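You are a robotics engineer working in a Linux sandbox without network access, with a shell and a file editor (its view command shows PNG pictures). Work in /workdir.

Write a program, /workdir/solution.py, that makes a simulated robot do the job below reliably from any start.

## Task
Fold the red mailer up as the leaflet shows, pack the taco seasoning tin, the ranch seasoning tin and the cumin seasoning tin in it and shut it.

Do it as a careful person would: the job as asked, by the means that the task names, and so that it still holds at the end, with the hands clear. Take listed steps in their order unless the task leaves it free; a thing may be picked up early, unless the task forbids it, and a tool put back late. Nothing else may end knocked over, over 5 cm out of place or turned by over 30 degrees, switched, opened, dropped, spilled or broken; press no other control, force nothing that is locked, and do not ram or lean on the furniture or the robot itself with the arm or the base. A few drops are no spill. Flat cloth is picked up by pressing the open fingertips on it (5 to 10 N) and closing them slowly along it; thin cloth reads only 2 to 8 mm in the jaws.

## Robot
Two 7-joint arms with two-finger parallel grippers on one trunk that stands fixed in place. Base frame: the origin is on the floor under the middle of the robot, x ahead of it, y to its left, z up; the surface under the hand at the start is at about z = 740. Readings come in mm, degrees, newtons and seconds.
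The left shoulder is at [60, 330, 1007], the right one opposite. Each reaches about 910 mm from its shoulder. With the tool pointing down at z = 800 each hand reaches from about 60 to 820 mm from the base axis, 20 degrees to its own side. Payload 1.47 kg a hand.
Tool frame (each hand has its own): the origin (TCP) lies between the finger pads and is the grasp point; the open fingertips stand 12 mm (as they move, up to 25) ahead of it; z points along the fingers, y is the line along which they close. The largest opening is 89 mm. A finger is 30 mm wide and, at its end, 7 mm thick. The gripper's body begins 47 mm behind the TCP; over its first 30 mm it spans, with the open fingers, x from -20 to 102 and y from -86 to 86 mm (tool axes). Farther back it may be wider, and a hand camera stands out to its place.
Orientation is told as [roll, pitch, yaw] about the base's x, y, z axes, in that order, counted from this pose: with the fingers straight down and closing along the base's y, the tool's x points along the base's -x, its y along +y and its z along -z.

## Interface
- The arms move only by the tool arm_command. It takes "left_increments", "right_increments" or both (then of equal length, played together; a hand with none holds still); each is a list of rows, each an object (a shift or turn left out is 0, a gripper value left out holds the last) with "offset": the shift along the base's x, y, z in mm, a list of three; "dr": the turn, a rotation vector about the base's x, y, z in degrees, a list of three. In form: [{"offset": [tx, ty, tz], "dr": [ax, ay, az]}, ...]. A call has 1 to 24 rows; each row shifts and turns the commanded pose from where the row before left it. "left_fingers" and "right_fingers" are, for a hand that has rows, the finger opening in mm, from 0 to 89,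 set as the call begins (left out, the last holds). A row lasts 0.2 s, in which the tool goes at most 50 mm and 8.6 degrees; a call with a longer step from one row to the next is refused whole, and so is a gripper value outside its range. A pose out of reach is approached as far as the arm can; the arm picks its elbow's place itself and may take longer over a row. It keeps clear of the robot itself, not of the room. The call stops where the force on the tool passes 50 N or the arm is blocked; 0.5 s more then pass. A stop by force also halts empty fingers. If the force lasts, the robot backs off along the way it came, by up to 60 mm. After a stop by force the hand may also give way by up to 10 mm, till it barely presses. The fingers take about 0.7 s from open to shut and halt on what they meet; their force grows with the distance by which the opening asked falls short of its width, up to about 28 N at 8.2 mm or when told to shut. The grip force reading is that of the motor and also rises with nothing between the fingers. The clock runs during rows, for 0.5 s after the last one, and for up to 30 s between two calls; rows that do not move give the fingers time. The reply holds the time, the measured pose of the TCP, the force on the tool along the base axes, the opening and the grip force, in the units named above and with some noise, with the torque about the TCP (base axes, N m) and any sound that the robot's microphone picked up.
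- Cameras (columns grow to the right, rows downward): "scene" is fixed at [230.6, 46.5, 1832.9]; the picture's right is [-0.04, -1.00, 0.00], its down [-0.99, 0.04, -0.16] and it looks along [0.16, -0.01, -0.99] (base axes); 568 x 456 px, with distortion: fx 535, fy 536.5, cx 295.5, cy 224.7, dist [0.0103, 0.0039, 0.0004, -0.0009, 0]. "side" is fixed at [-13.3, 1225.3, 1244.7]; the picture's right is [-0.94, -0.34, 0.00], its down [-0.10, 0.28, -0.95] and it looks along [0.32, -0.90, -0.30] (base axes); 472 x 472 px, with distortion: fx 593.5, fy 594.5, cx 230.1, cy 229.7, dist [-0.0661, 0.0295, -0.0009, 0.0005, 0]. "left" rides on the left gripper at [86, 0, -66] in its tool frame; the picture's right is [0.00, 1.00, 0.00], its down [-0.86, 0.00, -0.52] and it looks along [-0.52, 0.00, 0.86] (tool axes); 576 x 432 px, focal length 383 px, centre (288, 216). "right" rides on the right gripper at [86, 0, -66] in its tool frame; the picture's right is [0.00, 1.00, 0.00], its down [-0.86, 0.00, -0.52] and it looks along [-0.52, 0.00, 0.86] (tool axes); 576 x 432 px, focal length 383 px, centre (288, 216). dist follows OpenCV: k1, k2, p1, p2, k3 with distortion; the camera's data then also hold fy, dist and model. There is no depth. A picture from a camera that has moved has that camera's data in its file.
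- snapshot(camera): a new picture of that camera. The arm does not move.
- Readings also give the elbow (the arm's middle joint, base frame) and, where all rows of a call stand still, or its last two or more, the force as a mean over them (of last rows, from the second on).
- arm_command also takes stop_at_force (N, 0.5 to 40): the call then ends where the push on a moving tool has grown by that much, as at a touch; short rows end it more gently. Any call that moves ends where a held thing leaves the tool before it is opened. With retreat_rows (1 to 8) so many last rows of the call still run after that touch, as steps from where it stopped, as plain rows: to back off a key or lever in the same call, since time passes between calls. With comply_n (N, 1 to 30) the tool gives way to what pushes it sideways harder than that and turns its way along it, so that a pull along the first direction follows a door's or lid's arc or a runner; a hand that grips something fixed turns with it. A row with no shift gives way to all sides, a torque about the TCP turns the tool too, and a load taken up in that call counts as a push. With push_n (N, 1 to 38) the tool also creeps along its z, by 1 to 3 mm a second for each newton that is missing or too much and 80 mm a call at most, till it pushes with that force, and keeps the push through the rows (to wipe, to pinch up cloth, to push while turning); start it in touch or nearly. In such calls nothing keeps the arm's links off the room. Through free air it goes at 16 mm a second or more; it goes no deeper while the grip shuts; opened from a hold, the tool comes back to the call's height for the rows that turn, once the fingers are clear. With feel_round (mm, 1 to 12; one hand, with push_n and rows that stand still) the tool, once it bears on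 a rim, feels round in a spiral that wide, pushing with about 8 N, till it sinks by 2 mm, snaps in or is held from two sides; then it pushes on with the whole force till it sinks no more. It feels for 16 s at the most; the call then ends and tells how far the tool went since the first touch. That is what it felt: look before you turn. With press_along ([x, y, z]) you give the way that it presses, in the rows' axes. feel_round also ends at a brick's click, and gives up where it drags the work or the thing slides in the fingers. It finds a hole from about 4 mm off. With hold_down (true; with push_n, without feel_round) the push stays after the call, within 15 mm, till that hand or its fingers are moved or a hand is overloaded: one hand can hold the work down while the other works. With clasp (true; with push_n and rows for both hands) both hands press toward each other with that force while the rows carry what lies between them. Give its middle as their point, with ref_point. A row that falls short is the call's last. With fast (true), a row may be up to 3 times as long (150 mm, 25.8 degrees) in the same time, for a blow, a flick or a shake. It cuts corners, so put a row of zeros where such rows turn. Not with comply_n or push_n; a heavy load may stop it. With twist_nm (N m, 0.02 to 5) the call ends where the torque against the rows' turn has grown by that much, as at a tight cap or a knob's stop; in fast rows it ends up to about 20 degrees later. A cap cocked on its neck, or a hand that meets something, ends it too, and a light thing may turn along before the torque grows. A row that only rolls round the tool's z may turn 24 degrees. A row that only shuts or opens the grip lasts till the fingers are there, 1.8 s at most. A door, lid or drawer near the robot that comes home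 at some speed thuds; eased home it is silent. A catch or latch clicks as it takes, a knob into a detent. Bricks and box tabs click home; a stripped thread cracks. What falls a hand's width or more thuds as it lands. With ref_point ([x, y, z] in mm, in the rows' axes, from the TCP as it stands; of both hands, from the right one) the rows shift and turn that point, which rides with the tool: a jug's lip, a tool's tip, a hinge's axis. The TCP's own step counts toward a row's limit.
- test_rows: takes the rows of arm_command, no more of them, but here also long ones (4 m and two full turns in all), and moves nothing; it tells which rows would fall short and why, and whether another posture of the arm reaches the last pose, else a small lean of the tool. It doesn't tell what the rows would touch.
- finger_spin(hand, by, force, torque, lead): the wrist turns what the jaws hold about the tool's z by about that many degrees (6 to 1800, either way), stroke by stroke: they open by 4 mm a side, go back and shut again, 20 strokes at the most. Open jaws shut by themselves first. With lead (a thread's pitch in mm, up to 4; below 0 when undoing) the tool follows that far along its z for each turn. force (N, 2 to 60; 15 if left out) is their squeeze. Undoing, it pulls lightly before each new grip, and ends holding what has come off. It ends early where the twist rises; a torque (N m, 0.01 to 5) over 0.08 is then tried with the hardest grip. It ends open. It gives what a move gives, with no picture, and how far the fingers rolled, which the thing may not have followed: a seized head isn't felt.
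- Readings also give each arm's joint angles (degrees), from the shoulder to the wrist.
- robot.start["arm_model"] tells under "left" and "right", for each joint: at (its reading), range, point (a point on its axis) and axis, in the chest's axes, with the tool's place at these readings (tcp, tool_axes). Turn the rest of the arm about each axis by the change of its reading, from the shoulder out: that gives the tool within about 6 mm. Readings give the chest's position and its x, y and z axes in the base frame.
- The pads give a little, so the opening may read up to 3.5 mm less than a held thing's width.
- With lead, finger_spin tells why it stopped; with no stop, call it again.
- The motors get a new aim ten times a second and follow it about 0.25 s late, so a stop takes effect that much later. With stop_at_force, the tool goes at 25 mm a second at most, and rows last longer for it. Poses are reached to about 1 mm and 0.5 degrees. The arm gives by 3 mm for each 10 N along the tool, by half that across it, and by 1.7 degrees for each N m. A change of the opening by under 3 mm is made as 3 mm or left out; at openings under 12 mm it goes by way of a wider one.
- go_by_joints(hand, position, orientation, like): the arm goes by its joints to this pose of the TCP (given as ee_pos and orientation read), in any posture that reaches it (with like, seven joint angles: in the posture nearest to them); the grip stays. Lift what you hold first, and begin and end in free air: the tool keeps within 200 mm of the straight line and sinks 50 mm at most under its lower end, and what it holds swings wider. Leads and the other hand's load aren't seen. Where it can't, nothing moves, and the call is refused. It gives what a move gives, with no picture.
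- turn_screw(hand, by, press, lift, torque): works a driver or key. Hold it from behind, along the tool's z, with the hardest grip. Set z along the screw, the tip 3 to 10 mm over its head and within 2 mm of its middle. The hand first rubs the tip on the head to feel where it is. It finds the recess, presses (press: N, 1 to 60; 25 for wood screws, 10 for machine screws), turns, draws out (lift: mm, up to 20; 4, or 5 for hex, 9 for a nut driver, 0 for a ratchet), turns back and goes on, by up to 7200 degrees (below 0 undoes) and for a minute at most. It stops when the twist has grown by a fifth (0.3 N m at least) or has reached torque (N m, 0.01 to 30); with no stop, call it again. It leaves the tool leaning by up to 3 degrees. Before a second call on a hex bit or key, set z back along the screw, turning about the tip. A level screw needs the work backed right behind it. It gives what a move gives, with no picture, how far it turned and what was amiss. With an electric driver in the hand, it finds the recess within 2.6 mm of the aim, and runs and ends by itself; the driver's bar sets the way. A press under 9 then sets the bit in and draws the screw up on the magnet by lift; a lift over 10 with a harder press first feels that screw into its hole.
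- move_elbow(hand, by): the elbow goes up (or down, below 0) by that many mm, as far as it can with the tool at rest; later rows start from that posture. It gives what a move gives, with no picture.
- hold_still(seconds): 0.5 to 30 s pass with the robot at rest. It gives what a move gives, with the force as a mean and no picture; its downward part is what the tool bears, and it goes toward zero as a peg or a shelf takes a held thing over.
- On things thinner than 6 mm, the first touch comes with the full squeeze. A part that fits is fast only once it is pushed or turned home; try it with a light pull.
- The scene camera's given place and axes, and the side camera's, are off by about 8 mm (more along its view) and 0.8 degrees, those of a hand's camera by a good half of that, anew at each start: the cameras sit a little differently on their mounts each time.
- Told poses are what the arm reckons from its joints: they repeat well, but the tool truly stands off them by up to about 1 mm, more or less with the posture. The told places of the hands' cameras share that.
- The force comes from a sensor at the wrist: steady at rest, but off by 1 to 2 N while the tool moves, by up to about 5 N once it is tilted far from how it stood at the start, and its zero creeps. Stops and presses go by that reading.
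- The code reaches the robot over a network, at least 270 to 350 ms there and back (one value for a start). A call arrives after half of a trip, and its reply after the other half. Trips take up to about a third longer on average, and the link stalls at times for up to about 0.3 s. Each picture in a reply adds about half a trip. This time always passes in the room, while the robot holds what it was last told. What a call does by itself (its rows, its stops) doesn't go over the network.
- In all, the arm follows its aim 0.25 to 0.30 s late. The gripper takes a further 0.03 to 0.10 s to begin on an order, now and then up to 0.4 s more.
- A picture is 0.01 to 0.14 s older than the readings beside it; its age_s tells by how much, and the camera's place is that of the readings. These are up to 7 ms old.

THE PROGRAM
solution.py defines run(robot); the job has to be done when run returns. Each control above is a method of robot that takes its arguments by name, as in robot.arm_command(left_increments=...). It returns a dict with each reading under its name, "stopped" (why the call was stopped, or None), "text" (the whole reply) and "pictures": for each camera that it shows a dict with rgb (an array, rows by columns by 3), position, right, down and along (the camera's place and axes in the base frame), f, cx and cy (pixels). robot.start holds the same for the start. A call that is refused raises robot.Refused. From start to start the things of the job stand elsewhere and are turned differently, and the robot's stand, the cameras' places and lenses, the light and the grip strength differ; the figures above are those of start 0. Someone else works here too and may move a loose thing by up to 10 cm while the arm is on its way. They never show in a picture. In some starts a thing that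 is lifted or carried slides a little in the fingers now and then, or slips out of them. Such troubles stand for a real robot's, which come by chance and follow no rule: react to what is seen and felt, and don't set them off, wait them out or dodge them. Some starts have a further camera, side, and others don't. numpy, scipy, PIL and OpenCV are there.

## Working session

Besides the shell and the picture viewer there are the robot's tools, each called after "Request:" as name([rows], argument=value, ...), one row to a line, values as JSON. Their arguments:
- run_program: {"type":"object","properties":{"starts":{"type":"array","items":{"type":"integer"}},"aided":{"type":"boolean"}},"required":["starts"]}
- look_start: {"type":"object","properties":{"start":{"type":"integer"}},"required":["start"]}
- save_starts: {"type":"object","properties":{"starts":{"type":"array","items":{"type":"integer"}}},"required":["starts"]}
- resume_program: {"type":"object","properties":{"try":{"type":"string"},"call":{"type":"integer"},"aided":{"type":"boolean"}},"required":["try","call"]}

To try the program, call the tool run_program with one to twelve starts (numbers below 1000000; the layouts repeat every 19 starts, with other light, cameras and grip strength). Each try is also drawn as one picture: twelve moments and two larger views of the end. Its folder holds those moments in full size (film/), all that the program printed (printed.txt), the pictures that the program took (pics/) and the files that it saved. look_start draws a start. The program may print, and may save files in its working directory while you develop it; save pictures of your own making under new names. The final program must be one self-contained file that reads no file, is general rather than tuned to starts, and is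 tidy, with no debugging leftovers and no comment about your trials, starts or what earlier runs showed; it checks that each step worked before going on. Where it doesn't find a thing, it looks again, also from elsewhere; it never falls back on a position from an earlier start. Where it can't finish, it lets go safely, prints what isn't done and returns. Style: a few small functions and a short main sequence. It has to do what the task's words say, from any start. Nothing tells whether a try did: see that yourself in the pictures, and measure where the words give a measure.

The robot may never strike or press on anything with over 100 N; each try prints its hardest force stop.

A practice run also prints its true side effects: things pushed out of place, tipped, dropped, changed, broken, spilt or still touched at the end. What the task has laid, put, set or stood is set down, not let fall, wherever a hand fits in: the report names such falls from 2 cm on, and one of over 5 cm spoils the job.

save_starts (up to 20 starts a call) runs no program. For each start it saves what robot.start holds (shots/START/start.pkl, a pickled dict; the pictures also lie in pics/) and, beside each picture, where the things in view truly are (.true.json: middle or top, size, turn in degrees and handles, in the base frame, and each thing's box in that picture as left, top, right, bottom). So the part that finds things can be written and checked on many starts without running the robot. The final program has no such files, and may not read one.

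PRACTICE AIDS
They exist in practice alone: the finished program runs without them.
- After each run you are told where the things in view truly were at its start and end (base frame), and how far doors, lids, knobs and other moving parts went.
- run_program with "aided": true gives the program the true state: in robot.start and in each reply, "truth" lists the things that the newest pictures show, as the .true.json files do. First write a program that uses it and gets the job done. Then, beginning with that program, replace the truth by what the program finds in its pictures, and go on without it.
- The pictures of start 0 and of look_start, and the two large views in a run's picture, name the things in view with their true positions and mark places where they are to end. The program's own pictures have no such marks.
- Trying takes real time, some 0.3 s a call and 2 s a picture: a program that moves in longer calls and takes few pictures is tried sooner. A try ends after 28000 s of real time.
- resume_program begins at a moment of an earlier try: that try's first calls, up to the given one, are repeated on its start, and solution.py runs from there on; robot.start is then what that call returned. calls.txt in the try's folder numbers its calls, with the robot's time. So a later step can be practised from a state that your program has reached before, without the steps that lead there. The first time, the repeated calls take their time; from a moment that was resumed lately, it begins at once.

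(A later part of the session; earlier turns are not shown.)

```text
truly, at the start (base frame, mm): red mailer middle [440.0, -52.0, 741.0], turned -125.0 degrees; taco seasoning tin middle [580.0, 203.0, 757.0], turned -126.0 degrees; red mailer inside top [443.0, -55.0, 743.0], turned -125.0 degrees; ranch seasoning tin middle [726.0, 166.0, 757.0], turned 62.0 degrees; cumin seasoning tin middle [509.0, -378.0, 757.0], turned -104.0 degrees; red mailer right back ear middle [442.0, -209.0, 741.0], turned to 0.0 degrees (shut 90.0, open 0.0); red mailer right lid wing middle [526.0, -253.0, 741.0], turned to 0.0 degrees (shut 90.0, open 0.0); red mailer back wall middle [516.0, -106.0, 741.0], turned to -0.0 degrees (shut 90.0, open 0.0); red mailer lid middle [591.0, -158.0, 741.0], turned to -0.0 degrees (shut 90.0, open 0.0); red mailer right outer wall middle [363.0, -163.0, 741.0], turned to 0.0 degrees (shut 90.0, open 0.0); red mailer right wall top middle [343.0, -192.0, 741.0], turned to 0.0 degrees (shut 90.0, open 0.0); red mailer left front ear middle [437.0, 104.0, 741.0], turned to -0.0 degrees (shut 90.0, open 0.0); red mailer right inner wall middle [323.0, -220.0, 741.0], turned to 0.0 degrees (shut 90.0, open 0.0); red mailer tuck flap middle [663.0, -208.0, 741.0], turned to -0.0 degrees (shut 90.0, open 0.0); red mailer left wall top middle [536.0, 87.0, 741.0], turned to 0.0 degrees (shut 90.0, open 0.0); red mailer left inner wall middle [556.0, 115.0, 741.0], turned to 0.0 degrees (shut 90.0, open 0.0)
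truly, at the end (base frame, mm): red mailer middle [452.0, -3.0, 741.0], turned -90.0 degrees; taco seasoning tin middle [480.0, 33.0, 760.0], turned -167.0 degrees; red mailer inside top [456.0, -3.0, 743.0], turned -90.0 degrees; ranch seasoning tin middle [480.0, -40.0, 760.0], turned 28.0 degrees; cumin seasoning tin middle [425.0, -4.0, 760.0], turned -49.0 degrees; red mailer right wall top middle [453.0, -104.0, 805.0], turned to 82.7 degrees (shut 90.0, open 0.0); red mailer left wall top middle [452.0, 97.0, 805.0], turned to 82.7 degrees (shut 90.0, open 0.0); red mailer right front ear middle [419.0, -104.0, 772.0], turned to 89.5 degrees (shut 90.0, open 0.0); red mailer right outer wall middle [453.0, -107.0, 773.0], turned to 89.6 degrees (shut 90.0, open 0.0); red mailer right inner wall middle [453.0, -100.0, 774.0], turned to 96.6 degrees (shut 90.0, open 0.0); red mailer right lid wing middle [453.0, -94.0, 779.0], turned to 92.2 degrees (shut 90.0, open 0.0); red mailer left front ear middle [417.0, 97.0, 772.0], turned to 89.5 degrees (shut 90.0, open 0.0); red mailer left outer wall middle [452.0, 100.0, 773.0], turned to 89.6 degrees (shut 90.0, open 0.0); red mailer right back ear middle [486.0, -103.0, 771.0], turned to 89.6 degrees (shut 90.0, open 0.0); red mailer left inner wall middle [452.0, 93.0, 774.0], turned to 96.6 degrees (shut 90.0, open 0.0); red mailer left lid wing middle [452.0, 88.0, 779.0], turned to 90.9 degrees (shut 90.0, open 0.0)
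truly, parts that move: red mailer right back ear turns from 90 (shut) to 0 (open) degrees: 0 at the start, -6.4 to 162.1 on the way, 89.6 at the end; red mailer right lid wing turns from 90 (shut) to 0 (open) degrees: 0 at the start, -1.3 to 169.8 on the way, 92.2 at the end; red mailer back wall turns from 90 (shut) to 0 (open) degrees: -0 at the start, -0 to 138.7 on the way, 91 at the end; red mailer lid turns from 90 (shut) to 0 (open) degrees: -0 at the start, -39.5 to 91.2 on the way, 91.2 at the end; red mailer right outer wall turns from 90 (shut) to 0 (open) degrees: 0 at the start, -0.3 to 91 on the way, 89.6 at the end; red mailer right wall top turns from 90 (shut) to 0 (open) degrees: 0 at the start, 0 to 98.2 on the way, 82.7 at the end; red mailer left front ear turns from 90 (shut) to 0 (open) degrees: -0 at the start, -0 to 163.2 on the way, 89.5 at the end; red mailer right inner wall turns from 90 (shut) to 0 (open) degrees: 0 at the start, 0 to 107.9 on the way, 96.6 at the end
The mailer is folded, packed and shut.

start 63: the program ran to its end; ended at 882 s after 439 calls; force stops 0; side effects: none; picture: runs/057_start63/film.png
truly, at the start (base frame, mm): red mailer middle [526.0, 24.0, 741.0], turned -160.0 degrees; taco seasoning tin middle [690.0, 234.0, 757.0], turned -166.0 degrees; red mailer inside top [528.0, 20.0, 743.0], turned -160.0 degrees; ranch seasoning tin middle [460.0, 229.0, 757.0], turned 87.0 degrees; cumin seasoning tin middle [751.0, -235.0, 757.0], turned -95.0 degrees; red mailer tuck flap middle [620.0, -232.0, 741.0], turned to -0.0 degrees (shut 90.0, open 0.0); red mailer lid middle [590.0, -149.0, 741.0], turned to -0.0 degrees (shut 90.0, open 0.0); red mailer right lid wing middle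 [481.0, -190.0, 741.0], turned to 0.0 degrees (shut 90.0, open 0.0); red mailer left lid wing middle [698.0, -111.0, 741.0], turned to 0.0 degrees (shut 90.0, open 0.0); red mailer back wall middle [558.0, -64.0, 741.0], turned to -0.0 degrees (shut 90.0, open 0.0); red mailer right back ear middle [438.0, -106.0, 741.0], turned to 0.0 degrees (shut 90.0, open 0.0); red mailer left front ear middle [615.0, 154.0, 741.0], turned to -0.0 degrees (shut 90.0, open 0.0); red mailer left back ear middle [678.0, -19.0, 741.0], turned to 0.0 degrees (shut 90.0, open 0.0); red mailer front wall middle [495.0, 111.0, 741.0], turned to 0.0 degrees (shut 90.0, open 0.0); red mailer right outer wall middle [400.0, -22.0, 741.0], turned to -0.0 degrees (shut 90.0, open 0.0); red mailer right wall top middle [367.0, -34.0, 741.0], turned to 0.0 degrees (shut 90.0, open 0.0)
truly, at the end (base frame, mm): red mailer middle [446.0, 0.0, 741.0], turned -90.0 degrees; taco seasoning tin middle [470.0, 37.0, 760.0], turned 150.0 degrees; red mailer inside top [450.0, 0.0, 743.0], turned -90.0 degrees; ranch seasoning tin middle [472.0, -36.0, 760.0], turned 56.0 degrees; cumin seasoning tin middle [420.0, 1.0, 760.0], turned -55.0 degrees; red mailer right wall top middle [446.0, -100.0, 805.0], turned to 83.5 degrees (shut 90.0, open 0.0); red mailer left wall top middle [445.0, 100.0, 805.0], turned to 84.1 degrees (shut 90.0, open 0.0); red mailer right front ear middle [412.0, -100.0, 772.0], turned to 89.5 degrees (shut 90.0, open 0.0); red mailer right outer wall middle [446.0, -103.0, 773.0], turned to 89.6 degrees (shut 90.0, open 0.0); red mailer right inner wall middle [446.0, -96.0, 774.0], turned to 95.8 degrees (shut 90.0, open 0.0); red mailer right lid wing middle [447.0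, -91.0, 779.0], turned to 90.9 degrees (shut 90.0, open 0.0); red mailer left front ear middle [411.0, 100.0, 772.0], turned to 89.5 degrees (shut 90.0, open 0.0); red mailer left outer wall middle [445.0, 104.0, 773.0], turned to 89.6 degrees (shut 90.0, open 0.0); red mailer left inner wall middle [445.0, 97.0, 774.0], turned to 95.3 degrees (shut 90.0, open 0.0); red mailer left lid wing middle [446.0, 92.0, 779.0], turned to 91.3 degrees (shut 90.0, open 0.0); red mailer right back ear middle [480.0, -100.0, 771.0], turned to 89.6 degrees (shut 90.0, open 0.0)
truly, parts that move: red mailer tuck flap turns from 90 (shut) to 0 (open) degrees: -0 at the start, -0 to 109.4 on the way, 88.2 at the end; red mailer lid turns from 90 (shut) to 0 (open) degrees: -0 at the start, -39.7 to 91.4 on the way, 91.3 at the end; red mailer right lid wing turns from 90 (shut) to 0 (open) degrees: 0 at the start, -1.3 to 167 on the way, 90.9 at the end; red mailer left lid wing turns from 90 (shut) to 0 (open) degrees: 0 at the start, 0 to 167.4 on the way, 91.3 at the end; red mailer back wall turns from 90 (shut) to 0 (open) degrees: -0 at the start, -0 to 139.2 on the way, 90.9 at the end; red mailer right back ear turns from 90 (shut) to 0 (open) degrees: 0 at the start, -6.8 to 159.4 on the way, 89.6 at the end; red mailer left front ear turns from 90 (shut) to 0 (open) degrees: -0 at the start, -0 to 160.8 on the way, 89.5 at the end; red mailer left back ear turns from 90 (shut) to 0 (open) degrees: 0 at the start, -6.8 to 162 on the way, 89.6 at the end
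The mailer is folded, packed and shut.

start 68: the program ran to its end; ended at 804 s after 400 calls; force stops 0; side effects: none; picture: runs/057_start68/film.png
truly, at the start (base frame, mm): red mailer middle [448.0, 17.0, 741.0], turned -97.0 degrees; taco seasoning tin middle [744.0, 250.0, 757.0], turned -36.0 degrees; red mailer inside top [452.0, 16.0, 743.0], turned -97.0 degrees; ranch seasoning tin middle [614.0, 229.0, 757.0], turned -119.0 degrees; cumin seasoning tin middle [521.0, -308.0, 757.0], turned 75.0 degrees; red mailer left inner wall middle [472.0, 219.0, 741.0], turned to 0.0 degrees (shut 90.0, open 0.0); red mailer left wall top middle [468.0, 185.0, 741.0], turned to 0.0 degrees (shut 90.0, open 0.0); red mailer left outer wall middle [464.0, 151.0, 741.0], turned to 0.0 degrees (shut 90.0, open 0.0); red mailer right inner wall middle [423.0, -186.0, 741.0], turned to 0.0 degrees (shut 90.0, open 0.0); red mailer left back ear middle [554.0, 132.0, 741.0], turned to 0.0 degrees (shut 90.0, open 0.0); red mailer right wall top middle [427.0, -152.0, 741.0], turned to 0.0 degrees (shut 90.0, open 0.0); red mailer left front ear middle [372.0, 154.0, 741.0], turned to -0.0 degrees (shut 90.0, open 0.0); red mailer right back ear middle [523.0, -121.0, 741.0], turned to 0.0 degrees (shut 90.0, open 0.0); red mailer right outer wall middle [431.0, -117.0, 741.0], turned to 0.0 degrees (shut 90.0, open 0.0); red mailer right lid wing middle [618.0, -120.0, 741.0], turned to 0.0 degrees (shut 90.0, open 0.0); red mailer left lid wing middle [646.0, 109.0, 741.0], turned to 0.0 degrees (shut 90.0, open 0.0)
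truly, at the end (base frame, mm): red mailer middle [458.0, -32.0, 741.0], turned -71.0 degrees; taco seasoning tin middle [475.0, 10.0, 760.0], turned -57.0 degrees; red mailer inside top [462.0, -30.0, 743.0], turned -71.0 degrees; ranch seasoning tin middle [495.0, -57.0, 760.0], turned -149.0 degrees; cumin seasoning tin middle [435.0, -40.0, 760.0], turned 144.0 degrees; red mailer right wall top middle [491.0, -126.0, 805.0], turned to 82.1 degrees (shut 90.0, open 0.0); red mailer right front ear middle [459.0, -137.0, 772.0], turned to 89.5 degrees (shut 90.0, open 0.0); red mailer right outer wall middle [492.0, -129.0, 773.0], turned to 89.6 degrees (shut 90.0, open 0.0); red mailer right lid wing middle [489.0, -118.0, 779.0], turned to 91.4 degrees (shut 90.0, open 0.0); red mailer right inner wall middle [490.0, -123.0, 774.0], turned to 97.1 degrees (shut 90.0, open 0.0); red mailer left wall top middle [426.0, 63.0, 805.0], turned to 81.9 degrees (shut 90.0, open 0.0); red mailer right back ear middle [523.0, -115.0, 771.0], turned to 89.6 degrees (shut 90.0, open 0.0); red mailer left outer wall middle [424.0, 66.0, 773.0], turned to 89.6 degrees (shut 90.0, open 0.0); red mailer front wall middle [400.0, -52.0, 773.0], turned to 89.4 degrees (shut 90.0, open 0.0); red mailer left back ear middle [457.0, 74.0, 771.0], turned to 89.6 degrees (shut 90.0, open 0.0); red mailer tuck flap middle [403.0, -51.0, 772.0], turned to 88.2 degrees (shut 90.0, open 0.0)
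truly, parts that move: red mailer left inner wall turns from 90 (shut) to 0 (open) degrees: 0 at the start, 0 to 108.2 on the way, 97.4 at the end; red mailer left wall top turns from 90 (shut) to 0 (open) degrees: 0 at the start, -0.2 to 97.9 on the way, 81.9 at the end; red mailer left outer wall turns from 90 (shut) to 0 (open) degrees: 0 at the start, -0.3 to 91 on the way, 89.6 at the end; red mailer right inner wall turns from 90 (shut) to 0 (open) degrees: 0 at the start, 0 to 108.7 on the way, 97.1 at the end; red mailer left back ear turns from 90 (shut) to 0 (open) degrees: 0 at the start, -7.1 to 160.9 on the way, 89.6 at the end; red mailer right wall top turns from 90 (shut) to 0 (open) degrees: 0 at the start, -0.1 to 98.2 on the way, 82.1 at the end; red mailer left front ear turns from 90 (shut) to 0 (open) degrees: -0 at the start, -0 to 159.4 on the way, 89.5 at the end; red mailer right back ear turns from 90 (shut) to 0 (open) degrees: 0 at the start, -7.1 to 160.4 on the way, 89.6 at the end
ranch tin: stopped in row 5 (left hand): the held thing left the tool; the commanded pose is now the measured one
taco tin: stopped in row 17 (left hand): the held thing left the tool; the commanded pose is now the measured one
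The mailer is folded, packed and shut.

start 76: the program ran to its end; ended at 802 s after 388 calls; force stops 0; side effects: none; picture: runs/057_start76/film.png
truly, at the start (base frame, mm): red mailer middle [348.0, 26.0, 741.0], turned -111.0 degrees; taco seasoning tin middle [397.0, 313.0, 757.0], turned -162.0 degrees; red mailer inside top [352.0, 25.0, 743.0], turned -111.0 degrees; ranch seasoning tin middle [399.0, 408.0, 757.0], turned 171.0 degrees; cumin seasoning tin middle [370.0, -227.0, 757.0], turned -20.0 degrees; red mailer back wall middle [435.0, -7.0, 741.0], turned to -0.0 degrees (shut 90.0, open 0.0); red mailer right back ear middle [388.0, -125.0, 741.0], turned to 0.0 degrees (shut 90.0, open 0.0); red mailer right outer wall middle [300.0, -100.0, 741.0], turned to 0.0 degrees (shut 90.0, open 0.0); red mailer lid middle [521.0, -39.0, 741.0], turned to -0.0 degrees (shut 90.0, open 0.0); red mailer left inner wall middle [421.0, 217.0, 741.0], turned to 0.0 degrees (shut 90.0, open 0.0); red mailer right wall top middle [288.0, -132.0, 741.0], turned to 0.0 degrees (shut 90.0, open 0.0); red mailer right lid wing middle [480.0, -148.0, 741.0], turned to 0.0 degrees (shut 90.0, open 0.0); red mailer front wall middle [262.0, 60.0, 741.0], turned to 0.0 degrees (shut 90.0, open 0.0); red mailer left back ear middle [479.0, 113.0, 741.0], turned to 0.0 degrees (shut 90.0, open 0.0); red mailer right front ear middle [217.0, -60.0, 741.0], turned to -0.0 degrees (shut 90.0, open 0.0); red mailer right inner wall middle [275.0, -164.0, 741.0], turned to 0.0 degrees (shut 90.0, open 0.0)
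truly, at the end (base frame, mm): red mailer middle [345.0, -2.0, 741.0], turned -90.0 degrees; taco seasoning tin middle [372.0, 34.0, 760.0], turned 79.0 degrees; red mailer inside top [349.0, -2.0, 743.0], turned -90.0 degrees; ranch seasoning tin middle [373.0, -40.0, 760.0], turned 101.0 degrees; cumin seasoning tin middle [316.0, -1.0, 760.0], turned 12.0 degrees; red mailer right wall top middle [345.0, -103.0, 805.0], turned to 82.8 degrees (shut 90.0, open 0.0); red mailer left wall top middle [345.0, 98.0, 805.0], turned to 82.0 degrees (shut 90.0, open 0.0); red mailer right outer wall middle [345.0, -106.0, 773.0], turned to 89.6 degrees (shut 90.0, open 0.0); red mailer right back ear middle [378.0, -103.0, 771.0], turned to 89.6 degrees (shut 90.0, open 0.0); red mailer right inner wall middle [345.0, -99.0, 774.0], turned to 96.5 degrees (shut 90.0, open 0.0); red mailer right lid wing middle [345.0, -94.0, 779.0], turned to 91.7 degrees (shut 90.0, open 0.0); red mailer right front ear middle [310.0, -102.0, 772.0], turned to 89.5 degrees (shut 90.0, open 0.0); red mailer left outer wall middle [346.0, 101.0, 773.0], turned to 89.6 degrees (shut 90.0, open 0.0); red mailer left back ear middle [379.0, 98.0, 771.0], turned to 89.6 degrees (shut 90.0, open 0.0); red mailer left inner wall middle [345.0, 94.0, 774.0], turned to 97.3 degrees (shut 90.0, open 0.0); red mailer left lid wing middle [346.0, 89.0, 779.0], turned to 90.5 degrees (shut 90.0, open 0.0)
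truly, parts that move: red mailer back wall turns from 90 (shut) to 0 (open) degrees: -0 at the start, -0 to 139.6 on the way, 90.7 at the end; red mailer right back ear turns from 90 (shut) to 0 (open) degrees: 0 at the start, -7.7 to 160.9 on the way, 89.6 at the end; red mailer right outer wall turns from 90 (shut) to 0 (open) degrees: 0 at the start, -0.1 to 91.1 on the way, 89.6 at the end; red mailer lid turns from 90 (shut) to 0 (open) degrees: -0 at the start, -39.8 to 91.5 on the way, 91.5 at the end; red mailer left inner wall turns from 90 (shut) to 0 (open) degrees: 0 at the start, -0.1 to 109 on the way, 97.3 at the end; red mailer right wall top turns from 90 (shut) to 0 (open) degrees: 0 at the start, 0 to 98.2 on the way, 82.8 at the end; red mailer right lid wing turns from 90 (shut) to 0 (open) degrees: 0 at the start, -1.4 to 169.7 on the way, 91.7 at the end; red mailer front wall turns from 90 (shut) to 0 (open) degrees: 0 at the start, 0 to 120.8 on the way, 89.4 at the end
The mailer is folded, packed and shut.
```

```bash
cd /workdir; python3 - <<'E'
import cv2,numpy as np,glob
im=[]
for s in (50,51,52,53,54,55,56,58,60,63,68,76):
    f=sorted(glob.glob(f'runs/057_start{s}/film/*.png'))[-1]; a=cv2.imread(f)
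    h=cv2.cvtColor(a,cv2.COLOR_BGR2HSV); m=(((h[...,0]<6)|(h[...,0]>172))&(h[...,1]>110)).astype(np.uint8)
    m=cv2.morphologyEx(m,cv2.MORPH_OPEN,np.ones((9,9))); n,l,st,c=cv2.connectedComponentsWithStats(m); k=1+st[1:,4].argmax(); x,y=c[k].astype(int); r=int(max(st[k,2:4])*.75)
    a=cv2.copyMakeBorder(a,r,r,r,r,cv2.BORDER_CONSTANT); o=cv2.resize(a[y:y+2*r,x:x+2*r],(250,250),interpolation=cv2.INTER_CUBIC)
    cv2.putText(o,str(s),(4,20),0,.7,(0,255,255),2); im.append(o)
cv2.imwrite('v/a.png',np.vstack([np.hstack(im[i:i+4]) for i in (0,4,8)]))
E
cmp solution.py final57.py && echo same
```

```text
same
```

View /workdir/v/a.png

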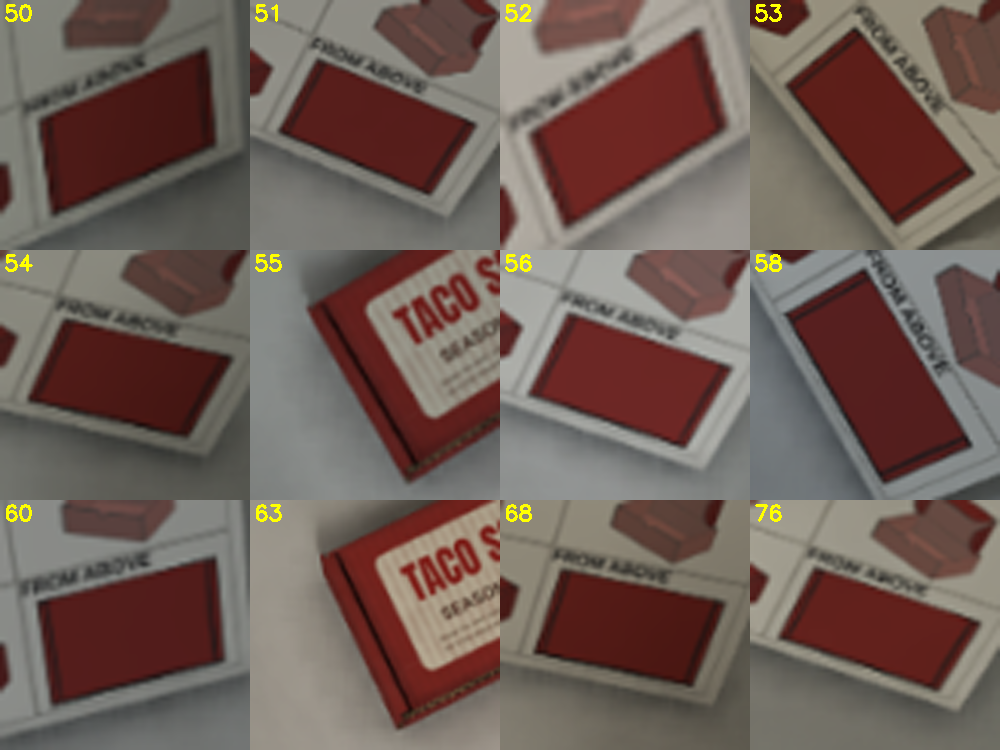

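View /workdir/runs/057_start68/film.png

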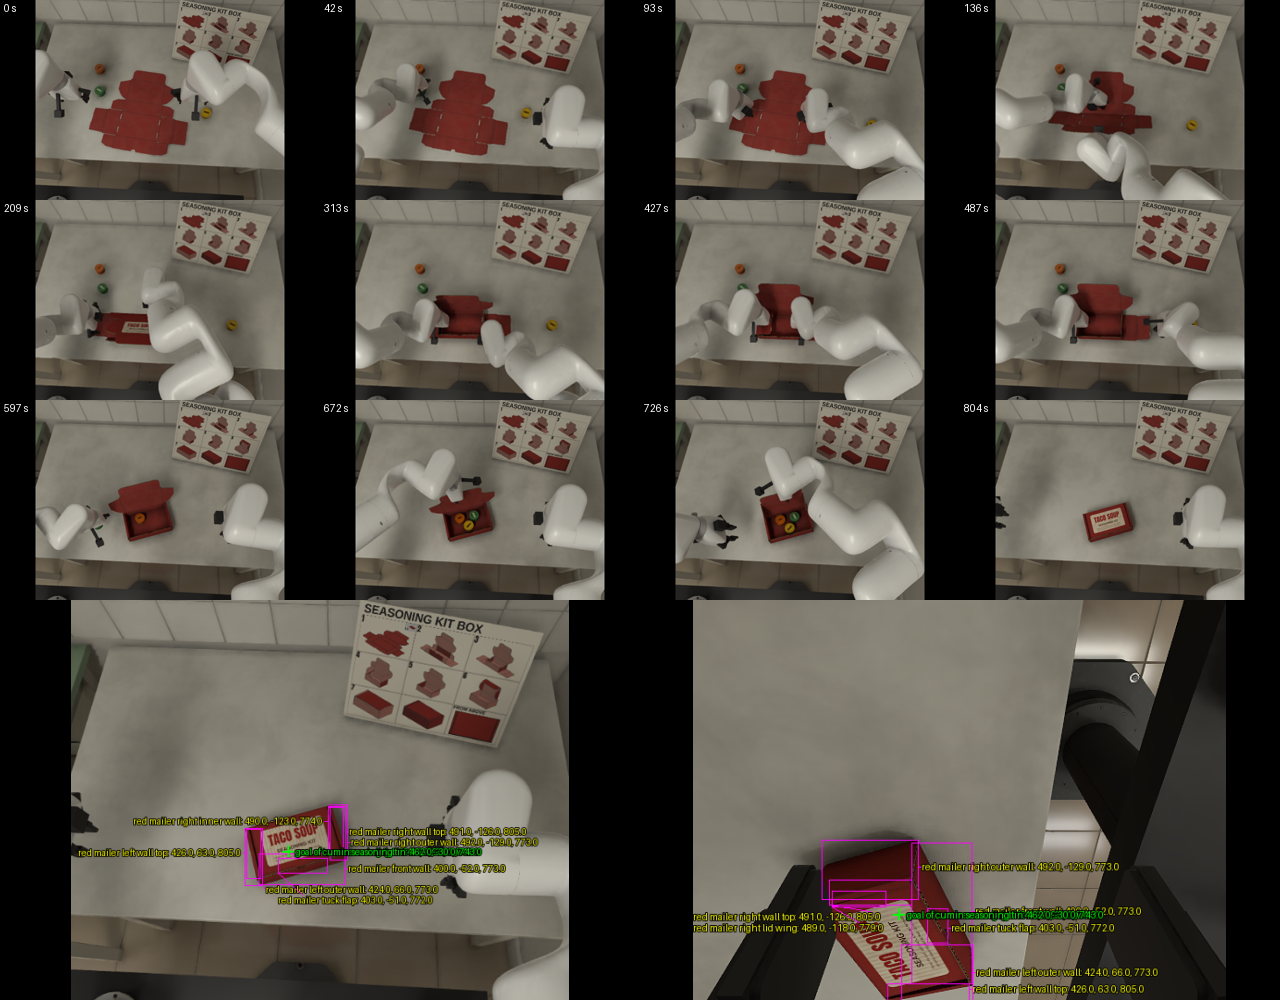

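```bash
cd /workdir && cmp solution.py final57.py && echo same && wc -l solution.py && python3 -m py_compile solution.py && echo compiles; grep -nE "open\(|pickle|truth|imwrite|\.save\(|np\.load" solution.py | head; ls -d runs/057_* ; ls runs/057_start50/film | tail -8
```

```text
same
1429 solution.py
compiles
runs/057_start50
runs/057_start51
runs/057_start52
runs/057_start53
runs/057_start54
runs/057_start55
runs/057_start56
runs/057_start58
runs/057_start60
runs/057_start63
runs/057_start68
runs/057_start76
04_341s.png
05_430s.png
06_526s.png
07_647s.png
08_775s.png
09_816s.png
10_855s.png
11_913s.png
```

```bash
cd /workdir && python3 - <<'E'
import glob
from PIL import Image, ImageDraw
ds=sorted(glob.glob('runs/057_start*'))
W,H=480,385
M=Image.new('RGB',(W*4,H*3))
for i,d in enumerate(ds):
    f=sorted(glob.glob(d+'/film/*.png'))[-1]
    im=Image.open(f).convert('RGB')
    if i==0: print(im.size)
    im=im.resize((W,H))
    ImageDraw.Draw(im).text((5,5),d.split('_')[-1],fill=(255,255,0))
    M.paste(im,((i%4)*W,(i//4)*H))
M.save('/tmp/ends057.png')
E
```

```text
(640, 400)
```

View /tmp/ends057.png

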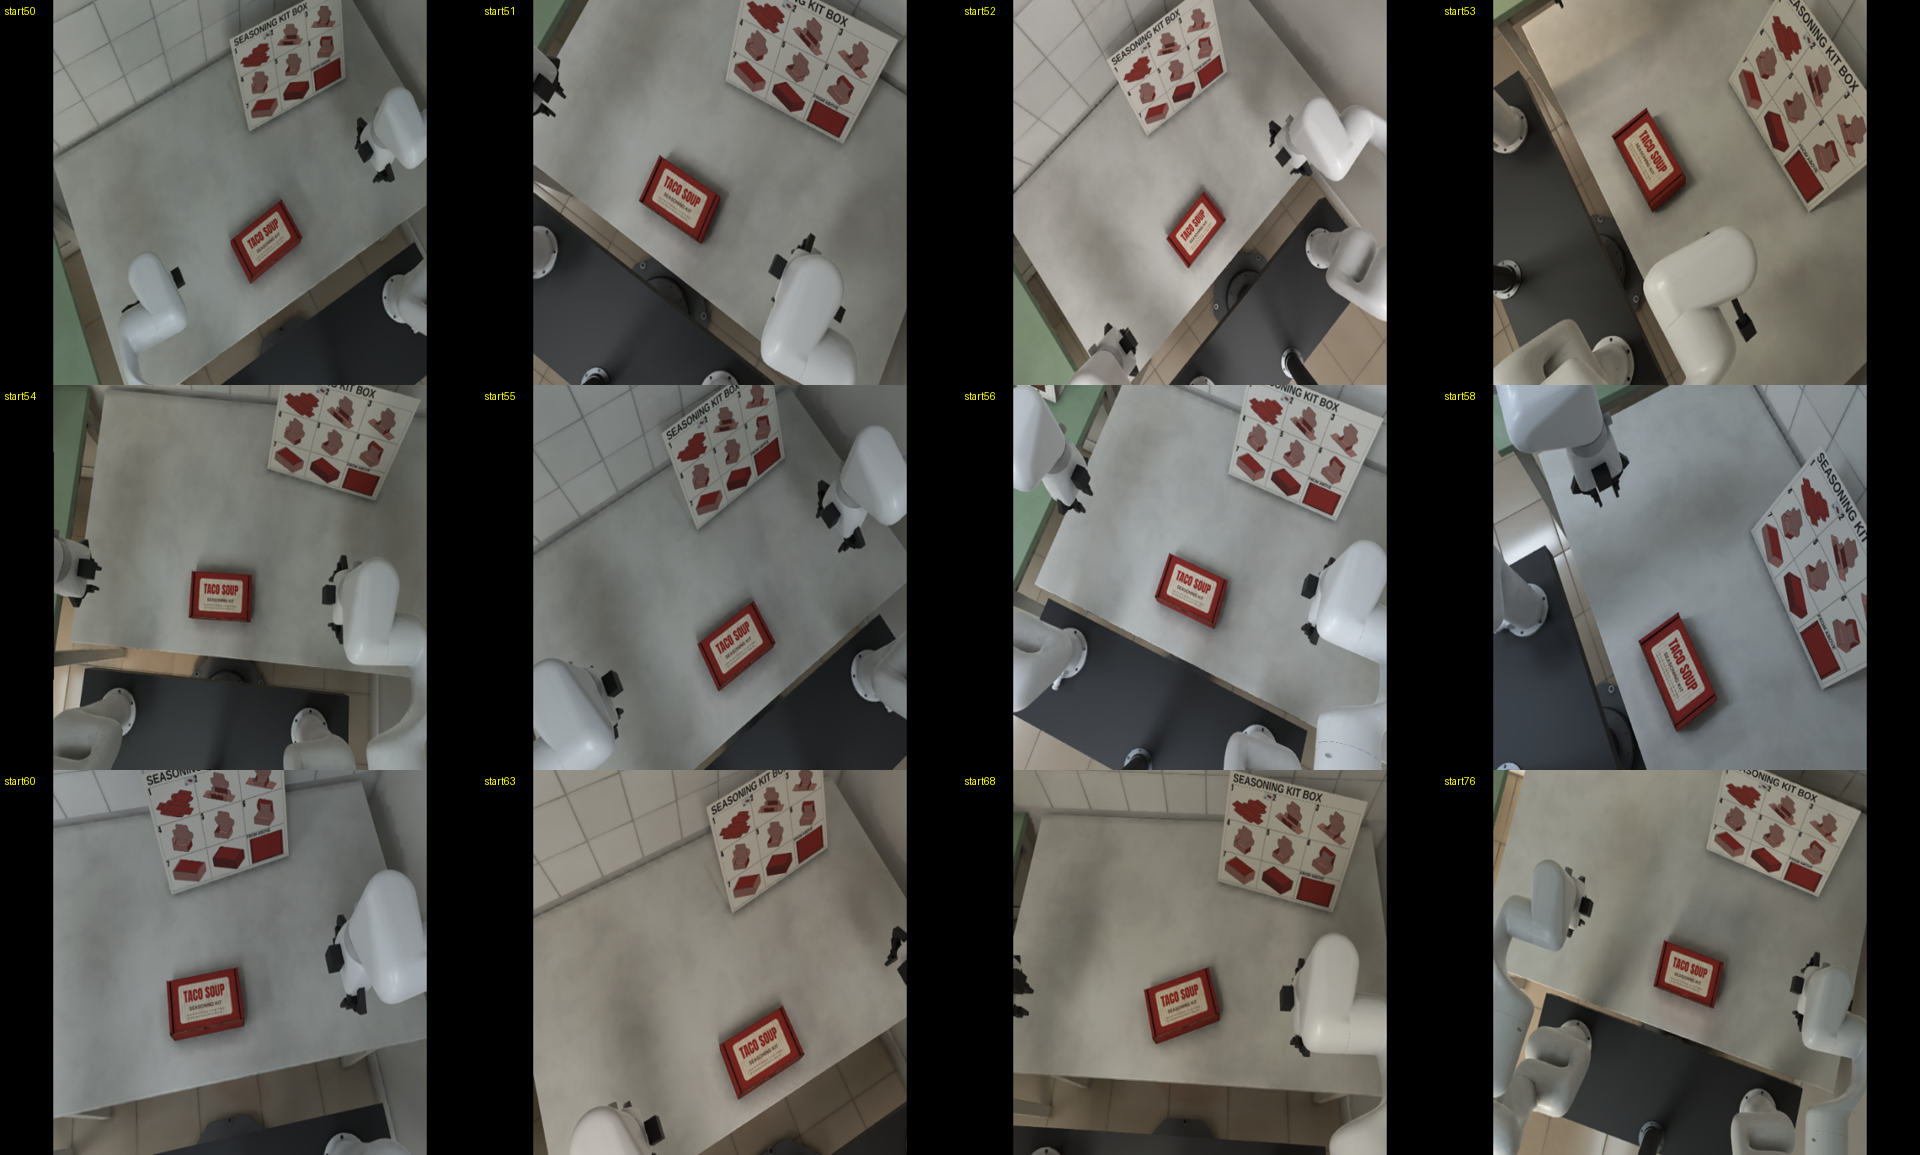

